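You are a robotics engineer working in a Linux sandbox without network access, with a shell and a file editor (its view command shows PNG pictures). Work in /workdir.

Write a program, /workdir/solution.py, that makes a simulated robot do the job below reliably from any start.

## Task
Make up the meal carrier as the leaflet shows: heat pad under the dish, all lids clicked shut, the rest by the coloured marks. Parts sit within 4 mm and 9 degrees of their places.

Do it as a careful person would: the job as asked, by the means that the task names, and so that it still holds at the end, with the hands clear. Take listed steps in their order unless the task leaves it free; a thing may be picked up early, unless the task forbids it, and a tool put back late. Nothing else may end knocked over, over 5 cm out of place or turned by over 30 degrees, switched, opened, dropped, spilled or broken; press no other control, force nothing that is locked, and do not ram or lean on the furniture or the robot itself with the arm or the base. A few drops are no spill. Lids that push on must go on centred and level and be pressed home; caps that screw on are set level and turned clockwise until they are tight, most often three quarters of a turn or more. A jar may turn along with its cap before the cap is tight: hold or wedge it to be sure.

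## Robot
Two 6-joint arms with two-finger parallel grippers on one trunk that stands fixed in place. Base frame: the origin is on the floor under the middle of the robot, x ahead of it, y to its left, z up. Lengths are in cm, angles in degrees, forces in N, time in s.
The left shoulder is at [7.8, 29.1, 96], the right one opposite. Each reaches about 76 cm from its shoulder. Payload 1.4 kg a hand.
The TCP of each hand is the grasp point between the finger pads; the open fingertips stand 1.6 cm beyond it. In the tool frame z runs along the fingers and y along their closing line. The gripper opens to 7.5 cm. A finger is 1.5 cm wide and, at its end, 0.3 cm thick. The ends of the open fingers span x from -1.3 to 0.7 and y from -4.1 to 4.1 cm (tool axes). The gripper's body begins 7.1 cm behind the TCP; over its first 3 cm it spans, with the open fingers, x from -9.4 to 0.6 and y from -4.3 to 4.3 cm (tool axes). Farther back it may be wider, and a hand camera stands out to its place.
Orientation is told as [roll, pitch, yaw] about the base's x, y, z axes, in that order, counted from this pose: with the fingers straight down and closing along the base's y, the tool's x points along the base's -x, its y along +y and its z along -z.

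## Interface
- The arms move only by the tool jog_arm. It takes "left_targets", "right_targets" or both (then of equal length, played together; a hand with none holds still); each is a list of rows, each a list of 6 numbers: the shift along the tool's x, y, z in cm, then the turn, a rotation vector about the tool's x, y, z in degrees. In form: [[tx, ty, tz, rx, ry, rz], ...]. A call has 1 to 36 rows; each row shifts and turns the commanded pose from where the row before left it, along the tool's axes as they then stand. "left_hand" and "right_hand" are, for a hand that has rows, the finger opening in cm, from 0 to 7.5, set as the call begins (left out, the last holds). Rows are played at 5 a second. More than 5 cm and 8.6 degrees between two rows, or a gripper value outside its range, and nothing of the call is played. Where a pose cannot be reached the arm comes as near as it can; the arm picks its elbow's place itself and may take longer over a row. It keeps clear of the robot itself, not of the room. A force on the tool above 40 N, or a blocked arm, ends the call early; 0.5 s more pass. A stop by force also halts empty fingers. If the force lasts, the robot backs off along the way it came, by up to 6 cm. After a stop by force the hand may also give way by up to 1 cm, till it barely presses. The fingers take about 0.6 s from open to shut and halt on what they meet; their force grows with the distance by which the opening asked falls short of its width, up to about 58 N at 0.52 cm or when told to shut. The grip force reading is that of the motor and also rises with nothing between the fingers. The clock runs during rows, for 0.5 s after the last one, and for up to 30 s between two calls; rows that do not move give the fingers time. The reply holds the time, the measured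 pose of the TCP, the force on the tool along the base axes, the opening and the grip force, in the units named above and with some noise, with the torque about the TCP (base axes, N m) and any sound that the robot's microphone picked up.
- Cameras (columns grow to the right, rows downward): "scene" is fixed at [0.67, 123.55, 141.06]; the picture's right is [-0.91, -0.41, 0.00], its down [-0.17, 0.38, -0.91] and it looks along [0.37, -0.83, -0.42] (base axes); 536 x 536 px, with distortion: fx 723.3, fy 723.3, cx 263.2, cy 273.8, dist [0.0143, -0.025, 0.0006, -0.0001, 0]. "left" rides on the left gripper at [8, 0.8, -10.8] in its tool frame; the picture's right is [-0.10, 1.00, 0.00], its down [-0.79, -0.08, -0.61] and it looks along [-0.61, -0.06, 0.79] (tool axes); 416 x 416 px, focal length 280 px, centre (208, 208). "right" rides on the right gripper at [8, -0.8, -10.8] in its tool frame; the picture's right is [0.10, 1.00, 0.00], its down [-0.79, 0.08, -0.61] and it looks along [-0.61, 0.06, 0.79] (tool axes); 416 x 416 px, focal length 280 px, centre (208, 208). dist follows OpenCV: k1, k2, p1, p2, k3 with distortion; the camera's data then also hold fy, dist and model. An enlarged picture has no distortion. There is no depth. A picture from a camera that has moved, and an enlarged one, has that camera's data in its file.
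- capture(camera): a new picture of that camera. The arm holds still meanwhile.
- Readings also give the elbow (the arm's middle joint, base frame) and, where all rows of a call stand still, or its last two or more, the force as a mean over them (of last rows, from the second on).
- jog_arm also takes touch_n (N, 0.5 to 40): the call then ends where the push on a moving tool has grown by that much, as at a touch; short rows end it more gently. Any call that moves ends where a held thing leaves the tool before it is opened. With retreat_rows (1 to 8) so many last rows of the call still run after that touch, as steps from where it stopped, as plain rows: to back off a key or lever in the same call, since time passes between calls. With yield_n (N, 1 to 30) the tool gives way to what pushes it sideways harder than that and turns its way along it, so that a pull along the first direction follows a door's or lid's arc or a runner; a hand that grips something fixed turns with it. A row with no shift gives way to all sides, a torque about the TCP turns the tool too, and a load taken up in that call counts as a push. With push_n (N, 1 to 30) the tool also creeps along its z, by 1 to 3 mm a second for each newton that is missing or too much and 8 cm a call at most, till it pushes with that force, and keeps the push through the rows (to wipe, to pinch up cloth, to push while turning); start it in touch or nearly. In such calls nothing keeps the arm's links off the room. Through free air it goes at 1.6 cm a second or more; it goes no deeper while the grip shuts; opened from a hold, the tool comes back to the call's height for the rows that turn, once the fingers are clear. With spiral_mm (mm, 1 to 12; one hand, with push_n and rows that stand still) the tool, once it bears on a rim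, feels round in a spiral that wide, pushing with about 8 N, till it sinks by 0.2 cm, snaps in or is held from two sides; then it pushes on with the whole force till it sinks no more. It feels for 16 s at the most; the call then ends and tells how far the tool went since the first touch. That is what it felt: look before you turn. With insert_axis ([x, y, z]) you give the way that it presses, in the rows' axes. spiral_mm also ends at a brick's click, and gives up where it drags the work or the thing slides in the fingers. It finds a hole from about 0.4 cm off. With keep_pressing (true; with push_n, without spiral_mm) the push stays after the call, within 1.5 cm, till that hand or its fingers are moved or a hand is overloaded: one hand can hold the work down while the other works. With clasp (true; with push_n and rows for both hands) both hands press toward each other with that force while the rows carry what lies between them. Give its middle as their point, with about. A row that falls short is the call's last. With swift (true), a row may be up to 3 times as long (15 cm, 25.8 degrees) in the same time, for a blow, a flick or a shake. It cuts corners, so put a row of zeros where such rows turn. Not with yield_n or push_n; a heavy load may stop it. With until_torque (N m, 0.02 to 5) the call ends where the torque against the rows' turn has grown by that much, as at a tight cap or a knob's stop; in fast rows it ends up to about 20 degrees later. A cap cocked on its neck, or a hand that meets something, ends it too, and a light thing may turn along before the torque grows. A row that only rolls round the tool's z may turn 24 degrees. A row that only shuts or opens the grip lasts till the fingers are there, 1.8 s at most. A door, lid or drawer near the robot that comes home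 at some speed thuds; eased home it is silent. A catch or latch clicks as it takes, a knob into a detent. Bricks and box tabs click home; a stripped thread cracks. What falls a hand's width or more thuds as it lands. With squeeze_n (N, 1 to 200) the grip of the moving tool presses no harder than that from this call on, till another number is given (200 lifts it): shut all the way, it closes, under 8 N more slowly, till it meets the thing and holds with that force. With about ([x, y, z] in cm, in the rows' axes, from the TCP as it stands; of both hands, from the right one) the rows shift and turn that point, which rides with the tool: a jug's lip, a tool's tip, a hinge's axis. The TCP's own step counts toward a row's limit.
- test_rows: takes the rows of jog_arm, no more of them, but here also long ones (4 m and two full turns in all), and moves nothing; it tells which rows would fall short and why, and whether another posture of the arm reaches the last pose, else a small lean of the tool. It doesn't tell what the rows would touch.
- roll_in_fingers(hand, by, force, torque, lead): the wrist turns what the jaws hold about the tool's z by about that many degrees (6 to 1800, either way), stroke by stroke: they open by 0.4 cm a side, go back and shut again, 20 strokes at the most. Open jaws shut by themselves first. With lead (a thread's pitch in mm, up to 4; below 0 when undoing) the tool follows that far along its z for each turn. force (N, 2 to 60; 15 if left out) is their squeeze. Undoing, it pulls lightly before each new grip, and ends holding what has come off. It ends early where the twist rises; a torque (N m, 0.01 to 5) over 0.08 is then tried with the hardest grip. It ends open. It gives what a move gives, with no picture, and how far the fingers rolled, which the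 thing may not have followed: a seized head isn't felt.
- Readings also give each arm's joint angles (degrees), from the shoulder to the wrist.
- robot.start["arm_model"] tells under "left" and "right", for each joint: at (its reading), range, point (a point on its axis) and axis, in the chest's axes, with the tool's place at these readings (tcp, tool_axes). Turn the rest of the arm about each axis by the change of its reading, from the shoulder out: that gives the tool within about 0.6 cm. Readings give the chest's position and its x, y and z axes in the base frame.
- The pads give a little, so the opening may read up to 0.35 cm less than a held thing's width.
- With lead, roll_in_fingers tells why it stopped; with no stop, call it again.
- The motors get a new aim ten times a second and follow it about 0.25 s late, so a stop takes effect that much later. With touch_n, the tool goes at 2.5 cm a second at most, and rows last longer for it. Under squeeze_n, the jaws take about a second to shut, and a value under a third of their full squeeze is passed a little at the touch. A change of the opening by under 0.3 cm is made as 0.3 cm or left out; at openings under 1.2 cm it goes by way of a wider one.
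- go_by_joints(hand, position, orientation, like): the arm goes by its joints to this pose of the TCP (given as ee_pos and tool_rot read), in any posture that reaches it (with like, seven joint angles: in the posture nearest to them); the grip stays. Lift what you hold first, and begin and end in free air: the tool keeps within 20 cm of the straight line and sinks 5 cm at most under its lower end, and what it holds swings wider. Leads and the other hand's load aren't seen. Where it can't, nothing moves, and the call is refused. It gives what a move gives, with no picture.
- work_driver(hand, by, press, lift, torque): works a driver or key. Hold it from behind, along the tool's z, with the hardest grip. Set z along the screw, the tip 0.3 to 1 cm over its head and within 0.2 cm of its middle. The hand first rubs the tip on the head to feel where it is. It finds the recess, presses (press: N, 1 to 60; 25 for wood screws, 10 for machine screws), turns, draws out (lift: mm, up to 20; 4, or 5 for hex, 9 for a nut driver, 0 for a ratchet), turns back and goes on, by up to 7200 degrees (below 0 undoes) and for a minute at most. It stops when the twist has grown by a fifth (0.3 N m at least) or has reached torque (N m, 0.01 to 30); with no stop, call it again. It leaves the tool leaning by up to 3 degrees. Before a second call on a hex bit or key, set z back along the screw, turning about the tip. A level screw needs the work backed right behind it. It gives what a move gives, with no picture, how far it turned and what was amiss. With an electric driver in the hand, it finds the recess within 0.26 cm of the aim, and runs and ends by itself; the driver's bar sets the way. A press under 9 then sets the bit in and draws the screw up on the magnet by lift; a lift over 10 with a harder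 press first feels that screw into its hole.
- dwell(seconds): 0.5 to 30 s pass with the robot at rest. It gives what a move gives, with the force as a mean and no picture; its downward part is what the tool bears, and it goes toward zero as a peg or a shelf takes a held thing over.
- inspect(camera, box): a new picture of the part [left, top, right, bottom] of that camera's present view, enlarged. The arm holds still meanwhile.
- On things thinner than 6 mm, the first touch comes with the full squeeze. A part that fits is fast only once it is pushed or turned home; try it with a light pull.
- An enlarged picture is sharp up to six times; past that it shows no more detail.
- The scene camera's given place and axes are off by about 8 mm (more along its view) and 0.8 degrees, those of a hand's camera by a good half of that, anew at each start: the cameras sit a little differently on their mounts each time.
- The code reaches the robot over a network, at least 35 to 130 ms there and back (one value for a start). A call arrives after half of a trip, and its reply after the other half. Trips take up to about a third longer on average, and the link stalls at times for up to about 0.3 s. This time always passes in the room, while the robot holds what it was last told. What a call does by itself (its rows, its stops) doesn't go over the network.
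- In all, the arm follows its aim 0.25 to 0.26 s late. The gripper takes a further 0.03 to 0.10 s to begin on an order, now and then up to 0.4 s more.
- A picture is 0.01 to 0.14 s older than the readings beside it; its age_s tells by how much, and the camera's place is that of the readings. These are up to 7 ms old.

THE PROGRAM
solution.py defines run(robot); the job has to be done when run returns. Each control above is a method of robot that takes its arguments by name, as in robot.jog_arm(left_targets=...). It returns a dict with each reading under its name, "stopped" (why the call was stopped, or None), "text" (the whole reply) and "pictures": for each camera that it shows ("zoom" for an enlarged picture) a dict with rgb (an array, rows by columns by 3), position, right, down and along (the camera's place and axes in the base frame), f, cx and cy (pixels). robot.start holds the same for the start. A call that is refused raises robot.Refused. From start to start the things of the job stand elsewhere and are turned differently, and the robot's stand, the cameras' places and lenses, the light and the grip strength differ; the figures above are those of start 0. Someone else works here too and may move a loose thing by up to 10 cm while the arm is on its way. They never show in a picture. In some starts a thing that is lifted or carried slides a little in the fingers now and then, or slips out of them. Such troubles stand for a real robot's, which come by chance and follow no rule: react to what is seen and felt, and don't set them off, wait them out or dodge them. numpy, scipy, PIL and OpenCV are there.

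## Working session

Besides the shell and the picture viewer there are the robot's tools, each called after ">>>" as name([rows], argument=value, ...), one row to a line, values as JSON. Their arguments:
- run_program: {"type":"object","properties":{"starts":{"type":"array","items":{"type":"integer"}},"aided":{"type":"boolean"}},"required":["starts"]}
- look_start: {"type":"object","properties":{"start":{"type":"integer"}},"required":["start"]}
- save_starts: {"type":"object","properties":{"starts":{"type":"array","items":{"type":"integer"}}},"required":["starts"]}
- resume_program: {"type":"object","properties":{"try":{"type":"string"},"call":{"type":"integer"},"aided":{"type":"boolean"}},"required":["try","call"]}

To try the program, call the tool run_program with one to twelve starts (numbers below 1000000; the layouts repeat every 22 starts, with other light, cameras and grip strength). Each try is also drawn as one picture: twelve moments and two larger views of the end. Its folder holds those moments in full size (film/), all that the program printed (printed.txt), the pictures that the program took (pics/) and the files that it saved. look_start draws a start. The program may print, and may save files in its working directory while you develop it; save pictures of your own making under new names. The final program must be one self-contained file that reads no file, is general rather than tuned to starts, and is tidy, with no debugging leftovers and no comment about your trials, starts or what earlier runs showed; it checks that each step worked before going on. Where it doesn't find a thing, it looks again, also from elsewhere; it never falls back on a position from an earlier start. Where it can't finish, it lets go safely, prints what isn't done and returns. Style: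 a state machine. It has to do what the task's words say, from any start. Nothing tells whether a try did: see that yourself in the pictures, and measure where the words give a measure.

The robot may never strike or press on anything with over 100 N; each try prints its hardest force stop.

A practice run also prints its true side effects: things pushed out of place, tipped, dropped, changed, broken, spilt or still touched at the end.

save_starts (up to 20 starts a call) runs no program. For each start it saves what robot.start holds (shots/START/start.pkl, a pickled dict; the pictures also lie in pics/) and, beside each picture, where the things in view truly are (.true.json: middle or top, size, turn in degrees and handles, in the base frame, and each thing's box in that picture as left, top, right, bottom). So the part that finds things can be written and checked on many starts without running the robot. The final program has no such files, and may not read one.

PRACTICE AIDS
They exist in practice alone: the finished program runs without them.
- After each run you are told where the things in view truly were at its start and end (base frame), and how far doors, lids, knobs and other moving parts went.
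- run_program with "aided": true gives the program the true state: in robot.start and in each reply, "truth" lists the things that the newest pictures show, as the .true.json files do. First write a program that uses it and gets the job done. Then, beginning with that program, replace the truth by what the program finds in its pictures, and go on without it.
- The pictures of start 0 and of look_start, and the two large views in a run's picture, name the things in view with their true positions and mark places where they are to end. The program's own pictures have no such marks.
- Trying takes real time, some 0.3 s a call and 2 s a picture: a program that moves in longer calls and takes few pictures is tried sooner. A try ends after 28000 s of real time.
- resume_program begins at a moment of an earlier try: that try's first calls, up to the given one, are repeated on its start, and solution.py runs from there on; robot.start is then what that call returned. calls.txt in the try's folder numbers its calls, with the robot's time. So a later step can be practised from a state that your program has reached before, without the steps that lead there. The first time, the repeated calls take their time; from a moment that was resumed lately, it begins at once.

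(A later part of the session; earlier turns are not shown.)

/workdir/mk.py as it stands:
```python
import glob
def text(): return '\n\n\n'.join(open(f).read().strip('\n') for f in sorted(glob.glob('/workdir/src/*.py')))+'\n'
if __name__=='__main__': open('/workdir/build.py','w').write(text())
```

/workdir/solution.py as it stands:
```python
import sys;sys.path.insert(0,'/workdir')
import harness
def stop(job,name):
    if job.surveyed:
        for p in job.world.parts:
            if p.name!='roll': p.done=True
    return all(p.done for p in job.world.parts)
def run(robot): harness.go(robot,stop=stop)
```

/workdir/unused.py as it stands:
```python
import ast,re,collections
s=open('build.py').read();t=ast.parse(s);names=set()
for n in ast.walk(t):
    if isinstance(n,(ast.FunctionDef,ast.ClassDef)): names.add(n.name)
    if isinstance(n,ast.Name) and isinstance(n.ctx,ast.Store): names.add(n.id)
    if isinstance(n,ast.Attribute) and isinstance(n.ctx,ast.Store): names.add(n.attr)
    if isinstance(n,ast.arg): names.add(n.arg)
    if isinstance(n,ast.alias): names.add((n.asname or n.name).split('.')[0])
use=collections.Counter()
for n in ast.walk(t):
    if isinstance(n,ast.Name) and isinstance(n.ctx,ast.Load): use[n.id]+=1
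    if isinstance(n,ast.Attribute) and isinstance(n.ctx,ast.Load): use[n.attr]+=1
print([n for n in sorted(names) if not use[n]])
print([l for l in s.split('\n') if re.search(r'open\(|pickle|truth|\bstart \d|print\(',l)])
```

>>> run_program(starts=[32,34,41,65,133,141,82,85,57,52])

```text
start 32: the program ran to its end; ended at 178 s after 88 calls; force stops 0; side effects: none; picture: runs/047_start32/film.png
truly, at the start (base frame, cm): meal carrier middle [51.8, 5.4, 77.8], turned -91.0 degrees; heat pad middle [63.8, 33.1, 77.2], turned -91.0 degrees; dinner dish middle [43.1, 33.5, 78.7], turned -91.0 degrees; finger roll middle [62.2, 45.5, 78.4], turned -91.0 degrees; easy grip fork middle [46.8, 48.2, 77.4], turned -1.0 degrees; easy grip spoon middle [46.7, 43.0, 77.4], turned -1.0 degrees; soup pot middle [48.9, -27.6, 78.9], turned -91.0 degrees; pea pot middle [48.8, -35.9, 78.9], turned -91.0 degrees; custard pot middle [49.0, -19.3, 78.9], turned -91.0 degrees; feeding cup middle [57.1, -36.0, 80.4], turned -91.0 degrees; drinking straw middle [64.5, -36.8, 83.1], turned -91.0 degrees; butter portion middle [56.5, -18.7, 77.3], turned -91.0 degrees; jam portion middle [63.3, -18.8, 77.3], turned -91.0 degrees; little salt pot middle [60.4, -22.9, 78.6], turned -91.0 degrees; little pepper pot middle [64.6, -26.0, 78.6], turned -91.0 degrees; diet peg middle [64.6, -31.3, 78.3], turned -91.0 degrees
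truly, at the end (base frame, cm): meal carrier middle [51.8, 5.4, 77.8], turned -91.0 degrees; heat pad middle [63.8, 33.1, 77.2], turned -91.0 degrees; dinner dish middle [43.1, 33.5, 78.7], turned -91.0 degrees; finger roll middle [50.8, 4.6, 80.4], turned -92.0 degrees; easy grip fork middle [46.8, 48.2, 77.4], turned -1.0 degrees; easy grip spoon middle [46.7, 43.0, 77.4], turned -1.0 degrees; soup pot middle [48.9, -27.6, 78.9], turned -91.0 degrees; pea pot middle [48.8, -35.9, 78.9], turned -91.0 degrees; custard pot middle [49.0, -19.3, 78.9], turned -91.0 degrees; feeding cup middle [57.1, -36.0, 80.4], turned -91.0 degrees; drinking straw middle [64.5, -36.8, 83.1], turned -91.0 degrees; butter portion middle [56.5, -18.7, 77.3], turned -91.0 degrees; jam portion middle [63.3, -18.8, 77.3], turned -91.0 degrees; little pepper pot middle [64.6, -26.0, 78.6], turned -91.0 degrees; diet peg middle [64.6, -31.3, 78.3], turned -91.0 degrees; dish lid middle [54.4, 33.4, 77.8], turned -91.0 degrees
END 88 177.6 288 tries 00000000000000100000 not done 0 []

start 34: the program ran to its end; ended at 183 s after 94 calls; force stops 0; side effects: none; picture: runs/047_start34/film.png
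truly, at the start (base frame, cm): meal carrier middle [51.8, 5.4, 77.8], turned -91.0 degrees; heat pad middle [63.8, 33.1, 77.2], turned -91.0 degrees; dinner dish middle [43.1, 33.5, 78.7], turned -91.0 degrees; finger roll middle [62.2, 45.5, 78.4], turned -91.0 degrees; easy grip fork middle [46.8, 48.2, 77.4], turned -1.0 degrees; easy grip spoon middle [46.7, 43.0, 77.4], turned -1.0 degrees; soup pot middle [48.9, -27.6, 78.9], turned -91.0 degrees; pea pot middle [48.8, -35.9, 78.9], turned -91.0 degrees; custard pot middle [49.0, -19.3, 78.9], turned -91.0 degrees; feeding cup middle [57.1, -36.0, 80.4], turned -91.0 degrees; drinking straw middle [64.5, -36.8, 83.1], turned -91.0 degrees; butter portion middle [56.5, -18.7, 77.3], turned -91.0 degrees; jam portion middle [63.3, -18.8, 77.3], turned -91.0 degrees; little salt pot middle [60.4, -22.9, 78.6], turned -91.0 degrees; little pepper pot middle [64.6, -26.0, 78.6], turned -91.0 degrees; diet peg middle [64.6, -31.3, 78.3], turned -91.0 degrees
truly, at the end (base frame, cm): meal carrier middle [51.8, 5.4, 77.8], turned -91.0 degrees; heat pad middle [63.8, 33.1, 77.2], turned -91.0 degrees; dinner dish middle [43.1, 33.5, 78.7], turned -91.0 degrees; finger roll middle [50.9, 4.6, 80.4], turned -91.0 degrees; easy grip fork middle [46.8, 48.2, 77.4], turned -1.0 degrees; easy grip spoon middle [46.7, 43.0, 77.4], turned -1.0 degrees; soup pot middle [48.9, -27.6, 78.9], turned -91.0 degrees; pea pot middle [48.8, -35.9, 78.9], turned -91.0 degrees; custard pot middle [49.0, -19.3, 78.9], turned -91.0 degrees; feeding cup middle [57.1, -36.0, 80.4], turned -91.0 degrees; drinking straw middle [64.5, -36.8, 83.1], turned -91.0 degrees; butter portion middle [56.5, -18.7, 77.3], turned -91.0 degrees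; jam portion middle [63.3, -18.8, 77.3], turned -91.0 degrees; little salt pot middle [60.4, -22.9, 78.6], turned -91.0 degrees; little pepper pot middle [64.6, -26.0, 78.6], turned -91.0 degrees; diet peg middle [64.6, -31.3, 78.3], turned -91.0 degrees
END 94 182.5 295 tries 00000000000000100000 not done 0 []

start 41: the program ran to its end; ended at 188 s after 92 calls; force stops 0; side effects: none; picture: runs/047_start41/film.png
truly, at the start (base frame, cm): meal carrier middle [51.8, 5.4, 77.8], turned -91.0 degrees; heat pad middle [63.8, 33.1, 77.2], turned -91.0 degrees; dinner dish middle [43.1, 33.5, 78.7], turned -91.0 degrees; finger roll middle [62.3, 45.5, 78.4], turned -91.0 degrees; easy grip fork middle [46.8, 48.2, 77.4], turned -1.0 degrees; easy grip spoon middle [46.7, 43.0, 77.4], turned -1.0 degrees; soup pot middle [48.9, -27.6, 78.9], turned -91.0 degrees; pea pot middle [48.8, -35.9, 78.9], turned -91.0 degrees; custard pot middle [49.0, -19.3, 78.9], turned -91.0 degrees; feeding cup middle [57.1, -36.0, 80.4], turned -91.0 degrees; drinking straw middle [64.5, -36.8, 83.1], turned -91.0 degrees; butter portion middle [56.5, -18.7, 77.3], turned -91.0 degrees; jam portion middle [63.3, -18.8, 77.3], turned -91.0 degrees; little salt pot middle [60.4, -23.0, 78.6], turned -91.0 degrees; little pepper pot middle [64.6, -26.0, 78.6], turned -91.0 degrees; diet peg middle [64.6, -31.3, 78.3], turned -91.0 degrees
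truly, at the end (base frame, cm): meal carrier middle [51.8, 5.4, 77.8], turned -91.0 degrees; heat pad middle [63.8, 33.1, 77.2], turned -91.0 degrees; dinner dish middle [43.1, 33.5, 78.7], turned -91.0 degrees; finger roll middle [50.9, 4.6, 80.4], turned -91.0 degrees; easy grip fork middle [46.8, 48.2, 77.4], turned -1.0 degrees; easy grip spoon middle [46.7, 43.0, 77.4], turned -1.0 degrees; soup pot middle [48.9, -27.6, 78.9], turned -91.0 degrees; pea pot middle [48.8, -35.9, 78.9], turned -91.0 degrees; custard pot middle [49.0, -19.3, 78.9], turned -91.0 degrees; feeding cup middle [57.1, -36.0, 80.4], turned -91.0 degrees; drinking straw middle [64.5, -36.8, 83.1], turned -91.0 degrees; butter portion middle [56.5, -18.7, 77.3], turned -91.0 degrees; jam portion middle [63.3, -18.8, 77.3], turned -91.0 degrees; diet peg middle [64.6, -31.3, 78.3], turned -91.0 degrees; dish lid middle [54.4, 33.4, 77.8], turned -91.0 degrees; snap lid middle [40.7, -19.2, 77.0], turned -91.0 degrees
END 92 187.6 301 tries 00000000000000100000 not done 0 []

start 65: the program ran to its end; ended at 187 s after 94 calls; force stops 0; side effects: none; picture: runs/047_start65/film.png
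truly, at the start (base frame, cm): meal carrier middle [51.8, 5.4, 77.8], turned -91.0 degrees; heat pad middle [63.8, 33.1, 77.2], turned -91.0 degrees; dinner dish middle [43.1, 33.5, 78.7], turned -91.0 degrees; finger roll middle [62.2, 45.5, 78.4], turned -91.0 degrees; easy grip fork middle [46.8, 48.2, 77.4], turned -1.0 degrees; easy grip spoon middle [46.7, 43.0, 77.4], turned -1.0 degrees; soup pot middle [48.9, -27.6, 78.9], turned -91.0 degrees; pea pot middle [48.8, -35.9, 78.9], turned -91.0 degrees; custard pot middle [49.0, -19.3, 78.9], turned -91.0 degrees; feeding cup middle [57.1, -36.0, 80.4], turned -91.0 degrees; drinking straw middle [64.5, -36.8, 83.1], turned -91.0 degrees; butter portion middle [56.5, -18.7, 77.3], turned -91.0 degrees; jam portion middle [63.3, -18.8, 77.3], turned -91.0 degrees; little salt pot middle [60.4, -22.9, 78.6], turned -91.0 degrees; little pepper pot middle [64.6, -26.0, 78.6], turned -91.0 degrees; diet peg middle [64.6, -31.3, 78.3], turned -91.0 degrees
truly, at the end (base frame, cm): meal carrier middle [51.8, 5.4, 77.8], turned -91.0 degrees; heat pad middle [63.8, 33.1, 77.2], turned -91.0 degrees; dinner dish middle [43.1, 33.5, 78.7], turned -91.0 degrees; finger roll middle [50.8, 4.5, 80.4], turned -91.0 degrees; easy grip fork middle [46.8, 48.2, 77.4], turned -1.0 degrees; easy grip spoon middle [46.7, 43.0, 77.4], turned -1.0 degrees; soup pot middle [48.9, -27.6, 78.9], turned -91.0 degrees; pea pot middle [48.8, -35.9, 78.9], turned -91.0 degrees; custard pot middle [49.0, -19.3, 78.9], turned -91.0 degrees; feeding cup middle [57.1, -36.0, 80.4], turned -91.0 degrees; drinking straw middle [64.5, -36.8, 83.1], turned -91.0 degrees; butter portion middle [56.5, -18.7, 77.3], turned -91.0 degrees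; jam portion middle [63.3, -18.8, 77.3], turned -91.0 degrees; dish lid middle [54.4, 33.4, 77.8], turned -91.0 degrees; snap lid middle [40.7, -19.2, 77.0], turned -91.0 degrees; snap lid middle [40.6, -27.5, 77.0], turned -91.0 degrees
END 94 186.5 296 tries 00000000000000100000 not done 0 []

start 133: the program ran to its end; ended at 174 s after 88 calls; force stops 0; side effects: none; picture: runs/047_start133/film.png
truly, at the start (base frame, cm): meal carrier middle [48.2, 16.0, 77.8], turned -91.0 degrees; heat pad middle [60.3, 43.7, 77.2], turned -91.0 degrees; dinner dish middle [39.6, 44.1, 78.7], turned -91.0 degrees; finger roll middle [58.7, 56.1, 78.4], turned -91.0 degrees; easy grip fork middle [43.3, 58.8, 77.4], turned -1.0 degrees; easy grip spoon middle [43.2, 53.6, 77.4], turned -1.0 degrees; soup pot middle [45.4, -17.0, 78.9], turned -91.0 degrees; pea pot middle [45.3, -25.3, 78.9], turned -91.0 degrees; custard pot middle [45.5, -8.7, 78.9], turned -91.0 degrees; feeding cup middle [53.6, -25.4, 80.4], turned -91.0 degrees; drinking straw middle [61.0, -26.2, 83.1], turned -91.0 degrees; butter portion middle [53.0, -8.1, 77.3], turned -91.0 degrees; jam portion middle [59.8, -8.2, 77.3], turned -91.0 degrees; little salt pot middle [56.9, -12.3, 78.6], turned -91.0 degrees; little pepper pot middle [61.0, -15.4, 78.6], turned -91.0 degrees; diet peg middle [61.1, -20.7, 78.3], turned -91.0 degrees
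truly, at the end (base frame, cm): meal carrier middle [48.2, 16.0, 77.8], turned -91.0 degrees; heat pad middle [60.3, 43.7, 77.2], turned -91.0 degrees; dinner dish middle [39.6, 44.1, 78.7], turned -91.0 degrees; finger roll middle [47.4, 15.2, 80.4], turned -91.0 degrees; easy grip fork middle [43.3, 58.8, 77.4], turned -1.0 degrees; easy grip spoon middle [43.2, 53.6, 77.4], turned -1.0 degrees; soup pot middle [45.4, -17.0, 78.9], turned -91.0 degrees; pea pot middle [45.3, -25.3, 78.9], turned -91.0 degrees; custard pot middle [45.5, -8.7, 78.9], turned -91.0 degrees; feeding cup middle [53.6, -25.4, 80.4], turned -91.0 degrees; drinking straw middle [61.0, -26.2, 83.1], turned -91.0 degrees; butter portion middle [53.0, -8.1, 77.3], turned -91.0 degrees; jam portion middle [59.8, -8.2, 77.3], turned -91.0 degrees; diet peg middle [61.1, -20.7, 78.3], turned -91.0 degrees; dish lid middle [50.9, 44.0, 77.8], turned -91.0 degrees; snap lid middle [37.2, -8.6, 77.0], turned -91.0 degrees
END 88 173.6 279 tries 00000000000000100000 not done 0 []

start 141: the program ran to its end; ended at 175 s after 87 calls; force stops 0; side effects: none; picture: runs/047_start141/film.png
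truly, at the start (base frame, cm): meal carrier middle [48.2, 8.9, 77.8], turned -91.0 degrees; heat pad middle [60.3, 36.6, 77.2], turned -91.0 degrees; dinner dish middle [39.6, 37.0, 78.7], turned -91.0 degrees; finger roll middle [58.7, 49.0, 78.4], turned -91.0 degrees; easy grip fork middle [43.3, 51.7, 77.4], turned -1.0 degrees; easy grip spoon middle [43.2, 46.5, 77.4], turned -1.0 degrees; soup pot middle [45.4, -24.1, 78.9], turned -91.0 degrees; pea pot middle [45.3, -32.4, 78.9], turned -91.0 degrees; custard pot middle [45.5, -15.8, 78.9], turned -91.0 degrees; feeding cup middle [53.6, -32.5, 80.4], turned -91.0 degrees; drinking straw middle [61.0, -33.3, 83.1], turned -91.0 degrees; butter portion middle [53.0, -15.2, 77.3], turned -91.0 degrees; jam portion middle [59.8, -15.3, 77.3], turned -91.0 degrees; little salt pot middle [56.9, -19.4, 78.6], turned -91.0 degrees; little pepper pot middle [61.0, -22.5, 78.6], turned -91.0 degrees; diet peg middle [61.1, -27.8, 78.3], turned -91.0 degrees
truly, at the end (base frame, cm): meal carrier middle [48.2, 8.9, 77.8], turned -91.0 degrees; heat pad middle [60.3, 36.6, 77.2], turned -91.0 degrees; dinner dish middle [39.6, 37.0, 78.7], turned -91.0 degrees; finger roll middle [47.2, 8.1, 80.4], turned -90.0 degrees; easy grip fork middle [43.3, 51.7, 77.4], turned -1.0 degrees; easy grip spoon middle [43.2, 46.5, 77.4], turned -1.0 degrees; soup pot middle [45.4, -24.1, 78.9], turned -91.0 degrees; pea pot middle [45.3, -32.4, 78.9], turned -91.0 degrees; custard pot middle [45.5, -15.8, 78.9], turned -91.0 degrees; feeding cup middle [53.6, -32.5, 80.4], turned -91.0 degrees; drinking straw middle [61.0, -33.3, 83.1], turned -91.0 degrees; butter portion middle [53.0, -15.2, 77.3], turned -91.0 degrees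; jam portion middle [59.8, -15.3, 77.3], turned -91.0 degrees; dish lid middle [50.9, 36.9, 77.8], turned -91.0 degrees; snap lid middle [37.2, -15.7, 77.0], turned -91.0 degrees; snap lid middle [37.1, -24.0, 77.0], turned -91.0 degrees
END 87 174.6 288 tries 00000000000000100000 not done 0 []

start 82: the program ran to its end; ended at 188 s after 94 calls; force stops 0; side effects: none; picture: runs/047_start82/film.png
truly, at the start (base frame, cm): meal carrier middle [51.8, 5.4, 77.8], turned -91.0 degrees; heat pad middle [63.8, 33.1, 77.2], turned -91.0 degrees; dinner dish middle [43.1, 33.5, 78.7], turned -91.0 degrees; finger roll middle [62.3, 45.5, 78.4], turned -91.0 degrees; easy grip fork middle [46.8, 48.2, 77.4], turned -1.0 degrees; easy grip spoon middle [46.7, 43.0, 77.4], turned -1.0 degrees; soup pot middle [48.9, -27.6, 78.9], turned -91.0 degrees; pea pot middle [48.8, -35.9, 78.9], turned -91.0 degrees; custard pot middle [49.0, -19.3, 78.9], turned -91.0 degrees; feeding cup middle [57.1, -36.0, 80.4], turned -91.0 degrees; drinking straw middle [64.5, -36.8, 83.1], turned -91.0 degrees; butter portion middle [56.5, -18.7, 77.3], turned -91.0 degrees; jam portion middle [63.3, -18.8, 77.3], turned -91.0 degrees; little salt pot middle [60.4, -23.0, 78.6], turned -91.0 degrees; little pepper pot middle [64.6, -26.0, 78.6], turned -91.0 degrees; diet peg middle [64.6, -31.3, 78.3], turned -91.0 degrees
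truly, at the end (base frame, cm): meal carrier middle [51.8, 5.4, 77.8], turned -91.0 degrees; heat pad middle [63.8, 33.1, 77.2], turned -91.0 degrees; dinner dish middle [43.1, 33.5, 78.7], turned -91.0 degrees; finger roll middle [50.9, 4.5, 80.4], turned -95.0 degrees; easy grip fork middle [46.8, 48.2, 77.4], turned -1.0 degrees; easy grip spoon middle [46.7, 43.0, 77.4], turned -1.0 degrees; soup pot middle [48.9, -27.6, 78.9], turned -91.0 degrees; pea pot middle [48.8, -35.9, 78.9], turned -91.0 degrees; custard pot middle [49.0, -19.3, 78.9], turned -91.0 degrees; feeding cup middle [57.1, -36.0, 80.4], turned -91.0 degrees; drinking straw middle [64.5, -36.8, 83.1], turned -91.0 degrees; butter portion middle [56.5, -18.7, 77.3], turned -91.0 degrees; jam portion middle [63.3, -18.8, 77.3], turned -91.0 degrees; little salt pot middle [60.4, -23.0, 78.6], turned -91.0 degrees; little pepper pot middle [64.6, -26.0, 78.6], turned -91.0 degrees; diet peg middle [64.6, -31.3, 78.3], turned -91.0 degrees
END 94 187.7 300 tries 00000000000000100000 not done 0 []

start 85: the program ran to its end; ended at 186 s after 96 calls; force stops 0; side effects: none; picture: runs/047_start85/film.png
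truly, at the start (base frame, cm): meal carrier middle [51.8, 5.4, 77.8], turned -91.0 degrees; heat pad middle [63.8, 33.1, 77.2], turned -91.0 degrees; dinner dish middle [43.1, 33.5, 78.7], turned -91.0 degrees; finger roll middle [62.3, 45.5, 78.4], turned -91.0 degrees; easy grip fork middle [46.8, 48.2, 77.4], turned -1.0 degrees; easy grip spoon middle [46.7, 43.0, 77.4], turned -1.0 degrees; soup pot middle [48.9, -27.6, 78.9], turned -91.0 degrees; pea pot middle [48.8, -35.9, 78.9], turned -91.0 degrees; custard pot middle [49.0, -19.3, 78.9], turned -91.0 degrees; feeding cup middle [57.1, -36.0, 80.4], turned -91.0 degrees; drinking straw middle [64.5, -36.8, 83.1], turned -91.0 degrees; butter portion middle [56.5, -18.7, 77.3], turned -91.0 degrees; jam portion middle [63.3, -18.8, 77.3], turned -91.0 degrees; little salt pot middle [60.4, -23.0, 78.6], turned -91.0 degrees; little pepper pot middle [64.6, -26.0, 78.6], turned -91.0 degrees; diet peg middle [64.6, -31.3, 78.3], turned -91.0 degrees
truly, at the end (base frame, cm): meal carrier middle [51.8, 5.4, 77.8], turned -91.0 degrees; heat pad middle [63.8, 33.1, 77.2], turned -91.0 degrees; dinner dish middle [43.1, 33.5, 78.7], turned -91.0 degrees; finger roll middle [50.9, 4.7, 80.4], turned -91.0 degrees; easy grip fork middle [46.8, 48.2, 77.4], turned -1.0 degrees; easy grip spoon middle [46.7, 43.0, 77.4], turned -1.0 degrees; soup pot middle [48.9, -27.6, 78.9], turned -91.0 degrees; pea pot middle [48.8, -35.9, 78.9], turned -91.0 degrees; custard pot middle [49.0, -19.3, 78.9], turned -91.0 degrees; feeding cup middle [57.1, -36.0, 80.4], turned -91.0 degrees; drinking straw middle [64.5, -36.8, 83.1], turned -91.0 degrees; butter portion middle [56.5, -18.7, 77.3], turned -91.0 degrees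; jam portion middle [63.3, -18.8, 77.3], turned -91.0 degrees; little pepper pot middle [64.6, -26.0, 78.6], turned -91.0 degrees; diet peg middle [64.6, -31.3, 78.3], turned -91.0 degrees; dish lid middle [54.4, 33.4, 77.8], turned -91.0 degrees
END 96 186.0 290 tries 00000000000000100000 not done 0 []

start 57: the program ran to its end; ended at 191 s after 100 calls; force stops 0; side effects: none; picture: runs/047_start57/film.png
truly, at the start (base frame, cm): meal carrier middle [48.2, 8.9, 77.8], turned -91.0 degrees; heat pad middle [60.3, 36.6, 77.2], turned -91.0 degrees; dinner dish middle [39.6, 37.1, 78.7], turned -91.0 degrees; finger roll middle [58.7, 49.0, 78.4], turned -91.0 degrees; easy grip fork middle [43.2, 51.7, 77.4], turned -1.0 degrees; easy grip spoon middle [43.2, 46.5, 77.4], turned -1.0 degrees; soup pot middle [45.4, -24.1, 78.9], turned -91.0 degrees; pea pot middle [45.3, -32.4, 78.9], turned -91.0 degrees; custard pot middle [45.5, -15.8, 78.9], turned -91.0 degrees; feeding cup middle [53.6, -32.5, 80.4], turned -91.0 degrees; drinking straw middle [61.0, -33.2, 83.1], turned -91.0 degrees; butter portion middle [53.0, -15.2, 77.3], turned -91.0 degrees; jam portion middle [59.8, -15.2, 77.3], turned -91.0 degrees; little salt pot middle [56.9, -19.4, 78.6], turned -91.0 degrees; little pepper pot middle [61.0, -22.4, 78.6], turned -91.0 degrees; diet peg middle [61.1, -27.7, 78.3], turned -91.0 degrees
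truly, at the end (base frame, cm): meal carrier middle [48.2, 8.9, 77.8], turned -91.0 degrees; heat pad middle [60.3, 36.6, 77.2], turned -91.0 degrees; dinner dish middle [39.6, 37.1, 78.7], turned -91.0 degrees; finger roll middle [47.3, 8.1, 80.4], turned -91.0 degrees; easy grip fork middle [43.2, 51.7, 77.4], turned -1.0 degrees; easy grip spoon middle [43.2, 46.5, 77.4], turned -1.0 degrees; soup pot middle [45.4, -24.1, 78.9], turned -91.0 degrees; pea pot middle [45.3, -32.4, 78.9], turned -91.0 degrees; custard pot middle [45.5, -15.8, 78.9], turned -91.0 degrees; feeding cup middle [53.6, -32.5, 80.4], turned -91.0 degrees; drinking straw middle [61.0, -33.2, 83.1], turned -91.0 degrees; butter portion middle [53.0, -15.2, 77.3], turned -91.0 degrees; jam portion middle [59.8, -15.2, 77.3], turned -91.0 degrees; little salt pot middle [56.9, -19.4, 78.6], turned -91.0 degrees; diet peg middle [61.1, -27.7, 78.3], turned -91.0 degrees; dish lid middle [50.9, 36.9, 77.8], turned -91.0 degrees
END 100 191.0 286 tries 00000000000000100000 not done 0 []

start 52: the program ran to its end; ended at 188 s after 98 calls; force stops 0; side effects: none; picture: runs/047_start52/film.png
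truly, at the start (base frame, cm): meal carrier middle [51.8, 5.4, 77.8], turned -91.0 degrees; heat pad middle [63.8, 33.1, 77.2], turned -91.0 degrees; dinner dish middle [43.1, 33.5, 78.7], turned -91.0 degrees; finger roll middle [62.2, 45.5, 78.4], turned -91.0 degrees; easy grip fork middle [46.8, 48.2, 77.4], turned -1.0 degrees; easy grip spoon middle [46.7, 43.0, 77.4], turned -1.0 degrees; soup pot middle [48.9, -27.6, 78.9], turned -91.0 degrees; pea pot middle [48.8, -35.9, 78.9], turned -91.0 degrees; custard pot middle [49.0, -19.3, 78.9], turned -91.0 degrees; feeding cup middle [57.1, -36.0, 80.4], turned -91.0 degrees; drinking straw middle [64.5, -36.8, 83.1], turned -91.0 degrees; butter portion middle [56.5, -18.7, 77.3], turned -91.0 degrees; jam portion middle [63.3, -18.8, 77.3], turned -91.0 degrees; little salt pot middle [60.4, -22.9, 78.6], turned -91.0 degrees; little pepper pot middle [64.6, -26.0, 78.6], turned -91.0 degrees; diet peg middle [64.6, -31.3, 78.3], turned -91.0 degrees
truly, at the end (base frame, cm): meal carrier middle [51.8, 5.4, 77.8], turned -91.0 degrees; heat pad middle [63.8, 33.1, 77.2], turned -91.0 degrees; dinner dish middle [43.1, 33.5, 78.7], turned -91.0 degrees; finger roll middle [50.9, 4.8, 80.4], turned -91.0 degrees; easy grip fork middle [46.8, 48.2, 77.4], turned -1.0 degrees; easy grip spoon middle [46.7, 43.0, 77.4], turned -1.0 degrees; soup pot middle [48.9, -27.6, 78.9], turned -91.0 degrees; pea pot middle [48.8, -35.9, 78.9], turned -91.0 degrees; custard pot middle [49.0, -19.3, 78.9], turned -91.0 degrees; feeding cup middle [57.1, -36.0, 80.4], turned -91.0 degrees; drinking straw middle [64.5, -36.8, 83.1], turned -91.0 degrees; butter portion middle [56.5, -18.7, 77.3], turned -91.0 degrees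; jam portion middle [63.3, -18.8, 77.3], turned -91.0 degrees; little salt pot middle [60.4, -22.9, 78.6], turned -91.0 degrees; little pepper pot middle [64.6, -26.0, 78.6], turned -91.0 degrees; dish lid middle [54.4, 33.4, 77.8], turned -91.0 degrees
END 98 187.5 294 tries 00000000000000100000 not done 0 []
```

```bash
cd /workdir; for d in runs/047_*; do echo "--- $d"; sed -n '/== roll/,$p' $d/log.txt | grep -E "== roll|fit@.* roll|settle|INTERR|back_out|!" | cut -c1-120; done
```

```text
--- runs/047_start133
== roll try 1 left cost 1.19 tilt 30 src lean 0 twist 0 lean 0 depth 0.6 sag [-0.37  0.02  0.17  0.13  0.13 -0.53] [0.42
   fit@67 roll 92/93 d [ 0.02  0.28  0.03  0.02 -0.06 -0.06] at [10.   40.52 -3.17] lean 0.1
   settle 1 calls [-0.06 -0.03 -0.31] -> [ 0.02 -0.1  -0.21 -0.25  0.04 -0.5 ]
   fit@74 roll 56/56 d [ 0.16 -0.02 -0.12  0.44 -1.74 -0.24] at [ 9.83 40.51 -1.92] lean 0.6
   fit@76 roll 101/128 d [-0.22  0.06  0.11  1.96  1.59 -0.24] at [-1.12 -0.58  2.84] lean 2.3
   settle 1 calls [ 0.12 -0.12 -2.84] -> [ 0.04 -0.09 -0.46  0.13 -0.22 -0.24]
   fit@79 roll 105/127 d [ 0.   -0.   -0.01 -0.08  0.07  0.3 ] at [-0.89 -0.78  0.47] lean 0.4
   settle 0 calls [-0.11  0.08 -0.47] -> [ 0.05  0.02 -0.47  0.33 -0.24 -0.4 ]
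   settle 3 calls [ 0.21 -0.05 -0.32] -> [-0.04  0.03 -0.18  0.02 -0.66 -0.12]
   fit@87 roll 135/156 d [ 0.14 -0.09 -0.1  -0.01  0.07 -0.1 ] at [-0.86 -0.79 -1.3 ] lean 0.1
--- runs/047_start141
== roll try 1 left cost 1.15 tilt 25 src lean 0 twist 0 lean 0 depth 0.6 sag [-0.08  0.34  0.07 -0.13  0.25 -0.31] [0.42
   fit@67 roll 91/94 d [-0.11  0.08 -0.05  0.01 -0.    0.34] at [ 9.88 40.37 -3.33] lean 0.2
   settle 0 calls [-0.15 -0.   -0.21] -> [-0.08  0.02 -0.21  0.32  0.37 -0.57]
   fit@73 roll 56/59 d [ 0.42 -0.05 -0.21  0.21 -3.55 -0.36] at [ 9.6  40.13 -2.58] lean 2.0
   fit@75 roll 82/123 d [-0.45  0.13  0.24  3.42  3.81 -0.97] at [-1.12 -0.65  3.59] lean 4.1
   settle 1 calls [ 0.12 -0.05 -3.59] -> [-0.03 -0.02 -0.49  0.11 -0.09 -0.24]
   fit@78 roll 86/123 d [ 0.02 -0.01 -0.01  0.14 -0.17  0.42] at [-0.79 -0.81  0.44] lean 0.2
   settle 1 calls [-0.21  0.11 -0.44] -> [-0.01 -0.01 -0.46 -0.19  0.02  0.26]
   settle 2 calls [ 0.07 -0.06 -0.39] -> [ 0.06  0.01 -0.16 -0.25 -0.81  0.15]
   fit@86 roll 115/131 d [-0.03 -0.08 -0.1  -0.01  0.04  0.8 ] at [-1.03 -0.78 -1.3 ] lean 0.0
--- runs/047_start32
== roll try 1 left cost 1.17 tilt 30 src lean 0 twist 0 lean 0 depth 0.6 sag [ 0.04 -0.18 -0.04  0.17  0.09 -0.04] [0.31
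   fit@65 roll 91/93 d [ 0.15  0.16 -0.05  0.01 -0.02  0.01] at [10.12 40.41 -3.35] lean 0.1
   settle 1 calls [-0.24 -0.05 -0.49] -> [-0.04 -0.04  0.1   0.06 -0.23 -0.25]
   fit@71 roll 56/56 d [-0.04  0.01 -0.02  0.02 -0.36 -0.2 ] at [ 9.6  40.36 -2.02] lean 0.9
   fit@73 roll 103/126 d [ 0.05  0.04 -0.01  1.4  -0.14  0.49] at [-0.89 -0.59  2.96] lean 1.4
   settle 3 calls [-0.11 -0.11 -2.96] -> [ 0.04 -0.09 -0.29  0.06 -0.26 -0.01]
   fit@78 roll 108/125 d [ 0.01  0.01 -0.01  0.08 -0.17 -0.05] at [-0.98 -0.66  0.32] lean 0.1
   settle 3 calls [-0.02 -0.04 -0.32] -> [-0.01 -0.03 -0.39  0.25  0.25  0.04]
   settle 1 calls [ 0.13 -0.12 -0.05] -> [ 0.    0.05 -0.12  0.19 -0.4   0.15]
   fit@87 roll 126/142 d [ 0.07 -0.12 -0.11  0.04  0.1  -0.83] at [-0.93 -0.82 -1.31] lean 0.1
--- runs/047_start34
== roll try 1 left cost 1.17 tilt 30 src lean 0 twist 0 lean 0 depth 0.6 sag [ 0.19  0.16  0.2  -0.16  0.14 -0.06] [0.39
   fit@65 roll 93/96 d [-0.09  0.17 -0.05  0.02 -0.01  0.1 ] at [ 9.9  40.42 -3.29] lean 0.1
   settle 2 calls [ 0.14  0.01 -0.16] -> [ 0.06 -0.1   0.06 -0.15  0.12 -0.09]
   fit@72 roll 56/58 d [-0.05 -0.01 -0.39  0.4  -1.67 -0.19] at [ 9.4  40.31 -2.26] lean 0.7
   fit@74 roll 101/128 d [-0.26  0.12  0.08  3.55  2.27 -0.11] at [-1.27 -0.72  3.19] lean 4.1
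   settle 2 calls [ 0.27  0.02 -3.19] -> [-0.08  0.05 -0.37  0.52  0.1   0.45]
   fit@78 roll 89/126 d [ 0.03 -0.01  0.   -0.02 -0.31  0.28] at [-0.79 -0.95  0.38] lean 0.7
   settle 3 calls [-0.21  0.25 -0.38] -> [ 0.02 -0.01 -0.34  0.23  0.24  0.  ]
   settle 7 calls [ 0.11 -0.07 -0.25] -> [-0.04 -0.05 -0.13  0.41 -0.52 -0.03]
   fit@93 roll 124/137 d [ 0.09 -0.07 -0.1  -0.03  0.14 -0.05] at [-0.91 -0.77 -1.3 ] lean 0.1
--- runs/047_start41
== roll try 1 left cost 1.10 tilt 30 src lean 0 twist 0 lean 0 depth 0.6 sag [-0.25  0.27 -0.45  0.11  0.17 -0.42] [0.41
   fit@65 roll 92/93 d [-0.05  0.11 -0.04  0.02 -0.01  0.2 ] at [ 9.91 40.38 -3.26] lean 0.1
   settle 4 calls [ 0.09 -0.24 -0.17] -> [ 0.03 -0.02  0.05  0.15  0.68  2.46]
   fit@74 roll 56/58 d [ 0.01  0.02  0.04  0.56 -1.   -0.1 ] at [ 9.52 40.29 -1.61] lean 0.3
   fit@76 roll 101/123 d [-0.01  0.04  0.01  1.15  0.44  0.25] at [-1.   -0.84  2.54] lean 1.0
   settle 3 calls [ 0.    0.14 -2.54] -> [ 0.02  0.03 -0.59 -0.1  -0.42  0.  ]
   fit@81 roll 105/123 d [ 0.01 -0.   -0.02  0.11 -0.04  0.06] at [-0.84 -0.9   0.58] lean 0.4
   settle 2 calls [-0.16  0.2  -0.58] -> [-0.06 -0.02 -0.6  -0.41 -0.17 -0.17]
   settle 2 calls [-0.   -0.07 -0.41] -> [-0.07  0.01 -0.17 -0.64 -0.85 -0.05]
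   fit@91 roll 144/157 d [ 0.18 -0.04 -0.11 -0.03  0.25 -0.26] at [-0.82 -0.74 -1.31] lean 0.3
--- runs/047_start52
== roll try 1 left cost 1.17 tilt 30 src lean 0 twist 0 lean 0 depth 0.6 sag [ 0.44  0.04 -0.32  0.2  -0.13 -0.12] [0.25
   fit@65 roll 91/92 d [-0.01  0.2  -0.02  0.   -0.05  0.21] at [ 9.96 40.46 -3.28] lean 0.1
   settle 7 calls [ 0.17 -0.03 -0.34] -> [ 0.02 -0.03 -0.08 -0.15  0.17  0.51]
   fit@77 roll 58/63 d [-0.07  0.01  0.02  0.2  -0.23 -0.49] at [ 9.6  40.34 -1.63] lean 0.5
   fit@79 roll 103/125 d [ 0.12  0.09 -0.05  2.82 -0.    1.13] at [-1.15 -0.56  2.44] lean 2.7
   settle 1 calls [ 0.15 -0.14 -2.44] -> [ 0.05 -0.02 -0.45 -0.31 -0.29  0.09]
   fit@82 roll 100/124 d [ 0.02  0.   -0.01 -0.   -0.16  0.04] at [-0.92 -0.75  0.45] lean 0.2
   settle 0 calls [-0.08  0.05 -0.45] -> [ 0.04 -0.03 -0.45 -0.24 -0.05  0.08]
   settle 10 calls [ 0.18 -0.16 -0.26] -> [-0.   -0.05 -0.18  0.46  0.2  -0.04]
   fit@97 roll 114/136 d [ 0.1   0.12 -0.11 -0.03  0.05 -0.42] at [-0.9  -0.58 -1.31] lean 0.1
--- runs/047_start57
== roll try 1 left cost 1.01 tilt 25 src lean 0 twist 0 lean 0 depth 0.6 sag [-0.25  0.21 -0.33  0.23  0.14 -0.54] [0.36
   fit@67 roll 93/94 d [-0.    0.19  0.    0.01 -0.01  0.02] at [ 9.98 40.49 -3.16] lean 0.1
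   settle 11 calls [-0.08 -0.07 -0.29] -> [-0.2  -0.09 -0.2  -0.24  0.56  2.2 ]
   fit@83 roll 58/58 d [ 0.06 -0.01 -0.05  0.7  -1.19 -0.21] at [ 9.58 40.44 -1.94] lean 0.1
   fit@85 roll 97/120 d [-0.12  0.05  0.07  1.63  1.15 -0.04] at [-0.95 -0.78  3.22] lean 1.2
   settle 1 calls [-0.05  0.08 -3.22] -> [ 0.   -0.03 -0.45 -0.05 -0.13 -0.07]
   fit@88 roll 106/121 d [ 0.01  0.   -0.01 -0.07 -0.17  0.21] at [-0.87 -0.8   0.42] lean 0.1
   settle 0 calls [-0.13  0.1  -0.42] -> [ 0.    0.03 -0.42 -0.01  0.09 -0.12]
   settle 6 calls [ 0.07 -0.02 -0.46] -> [ 0.01 -0.01 -0.18  0.18  0.27  0.01]
   fit@99 roll 128/137 d [ 0.06 -0.1  -0.11  0.    0.09 -0.06] at [-0.94 -0.8  -1.31] lean 0.1
--- runs/047_start65
== roll try 1 left cost 1.16 tilt 30 src lean 0 twist 0 lean 0 depth 0.6 sag [ 0.07  0.63 -0.53  0.28  0.11 -0.11] [0.37
   fit@65 roll 92/92 d [-0.07  0.1  -0.08  0.    0.02  0.48] at [ 9.92 40.37 -3.31] lean 0.2
   settle 5 calls [ 0.13  0.01 -0.23] -> [-0.04  0.03 -0.01  0.33  0.31  1.74]
   fit@75 roll 55/56 d [ 0.37 -0.05 -0.09  0.43 -2.4  -0.12] at [ 9.57 40.07 -2.78] lean 0.4
   fit@77 roll 99/124 d [-0.34  0.11 -0.1   1.45  2.43 -0.93] at [-1.18 -0.76  3.06] lean 2.1
   settle 1 calls [ 0.18  0.06 -3.06] -> [ 0.11  0.03 -0.65  0.14 -0.02  0.16]
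   fit@80 roll 102/124 d [ 0.01 -0.01 -0.01  0.04 -0.08  0.07] at [-0.92 -0.89  0.58] lean 0.2
   settle 6 calls [-0.08  0.19 -0.58] -> [-0.05  0.03 -0.63  0.03  0.5   0.01]
   settle 1 calls [ 0.01  0.03 -0.45] -> [ 0.01  0.01 -0.05 -0.56 -0.37 -0.03]
   fit@93 roll 124/138 d [ 0.   -0.14 -0.11 -0.01  0.14  0.23] at [-1.   -0.84 -1.31] lean 0.1
--- runs/047_start82
== roll try 1 left cost 1.16 tilt 30 src lean 0 twist 0 lean 0 depth 0.6 sag [-0.07  0.32  0.14 -0.32  0.12 -0.16] [0.31
   fit@65 roll 90/92 d [-0.04  0.14 -0.08  0.01  0.02  0.2 ] at [ 9.93 40.39 -3.35] lean 0.0
   settle 6 calls [-0.19 -0.11 -0.26] -> [-0.07 -0.01 -0.14  0.07  0.4   0.67]
   fit@77 roll 58/59 d [ 0.25 -0.   -0.1   0.27 -1.83  0.03] at [ 9.67 40.28 -2.3 ] lean 0.3
   fit@79 roll 95/120 d [-0.26  0.09  0.11  2.79  2.09 -0.  ] at [-1.15 -0.64  3.18] lean 3.2
   settle 1 calls [ 0.15 -0.06 -3.18] -> [-0.03  0.01 -0.44  0.2   0.21  0.26]
   fit@82 roll 96/118 d [ 0.03 -0.   -0.02  0.21 -0.22  0.17] at [-0.83 -0.85  0.42] lean 0.5
   settle 2 calls [-0.17  0.15 -0.42] -> [-0.   -0.02 -0.42 -0.1   0.42 -0.06]
   fit@93 roll 122/141 d [ 0.15 -0.12 -0.11  0.01  0.19 -4.24] at [-0.85 -0.82 -1.31] lean 0.2
--- runs/047_start85
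== roll try 1 left cost 1.19 tilt 30 src lean 0 twist 0 lean 0 depth 0.6 sag [ 0.04  0.11  0.06 -0.17  0.13 -0.11] [0.37
   fit@65 roll 93/93 d [-0.06  0.08 -0.03  0.02 -0.02  0.17] at [ 9.9  40.35 -3.27] lean 0.0
   settle 0 calls [-0.07  0.02 -0.1 ] -> [-0.04  0.03 -0.1   0.18  0.04  0.02]
   fit@70 roll 61/61 d [-0.06 -0.    0.07  0.22 -0.63  0.01] at [ 9.3  40.2  -1.71] lean 0.7
   fit@72 roll 99/127 d [ 0.06  0.05 -0.03  1.8  -0.04  0.76] at [-0.86 -0.78  2.52] lean 1.4
   settle 2 calls [-0.14  0.08 -2.52] -> [-0.07  0.03 -0.59  0.3   0.09  0.03]
   fit@76 roll 103/129 d [ 0.01  0.01 -0.01  0.22 -0.12 -0.17] at [-0.81 -0.89  0.57] lean 0.2
   settle 7 calls [-0.19  0.19 -0.57] -> [ 0.05 -0.01 -0.57  0.1  -0.15  0.03]
   settle 7 calls [ 0.13 -0.07 -0.31] -> [-0.06 -0.01 -0.07 -0.24 -0.67 -0.03]
   fit@95 roll 127/142 d [ 0.08 -0.02 -0.1   0.02  0.04 -0.71] at [-0.92 -0.72 -1.3 ] lean 0.0
```

```bash
cd /workdir && python3 mk.py && cp build.py solution.py && cp build.py final_048.py && python3 unused.py; awk 'length>120' build.py | head; wc -l solution.py; diff final_046.py solution.py
```

```text
['_']
['        print("Stopped: %s." % trouble)', '    print("Not done: %s." % ", ".join(left) if left else "The carrier is made up.")']
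1986 solution.py
231c231,232
<     and how far along the part they may go when the place itself is out of reach."""
---
>     and how far along the part they may go when the place itself is out of reach. A hold with a fall is
>     deeper, and so safer, than the seat leaves room for: the part is let go that far above its seat."""
233,234c234,235
<     def __init__(self, width, height, at=(0, 0), yaws=None, slide=0):
<         self.width, self.height, self.at, self.yaws, self.slide = width, height, at, yaws, slide
---
>     def __init__(self, width, height, at=(0, 0), yaws=None, slide=0, fall=0):
>         self.width, self.height, self.at, self.yaws, self.slide, self.fall = width, height, at, yaws, slide, fall
400c401,402
<     roll = Part("roll", [Loaf(CRUST, 4.25, 2.5)], [], [Hold(5, 1.4, yaws=(0,))], 2.5, 180, loose=True).into(carrier)
---
>     flanks = [Hold(5, 0.8, yaws=(0,), fall=0.6), Hold(5, 1.4, yaws=(0,))]
>     roll = Part("roll", [Loaf(CRUST, 4.25, 2.5)], [], flanks, 2.5, 180, loose=True).into(carrier)
1271c1273
<         self.cost = ((tilt - best_tilt) / 45) ** 2 + (twist / 12) ** 2 + abs(lean) / 10 + abs(slide) / 8
---
>         self.cost = ((tilt - best_tilt) / 45) ** 2 + (twist / 12) ** 2 + abs(lean) / 10 + abs(slide) / 8 - hold.fall
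1321,1322c1323
<         self.arm, self.target, self.cost = arm, target, OUT_OF_REACH
<         self.depth, self.entry = depth, min(depth, part.entry)
---
>         self.arm, self.cost, self.fall = arm, OUT_OF_REACH, 0
1330c1331,1332
<                 put, _ = best_turn(arm, part, target, grip.settled, grip.hold.width + 0.8, things, depth)
---
>                 fall, opening = min(grip.hold.fall, depth), grip.hold.width + 0.8
>                 put, _ = best_turn(arm, part, shift(z=fall) @ target, grip.settled, opening, things, depth)
1332c1334,1336
<                     self.cost, self.grip = grip.cost + take + put, grip
---
>                     self.cost, self.grip, self.fall = grip.cost + take + put, grip, fall
>         self.target, self.depth = shift(z=self.fall) @ target, depth - self.fall
>         self.entry = min(depth, part.entry) - self.fall
1891,1892c1895,1896
<         arm, part = self.arm, self.part
<         part.pose, self.held = arm.tool @ self.held, None
---
>         arm, part, fall = self.arm, self.part, shift(z=-self.transfer.fall)
>         part.pose, self.goal, self.held = fall @ arm.tool @ self.held, fall @ self.goal, None
```

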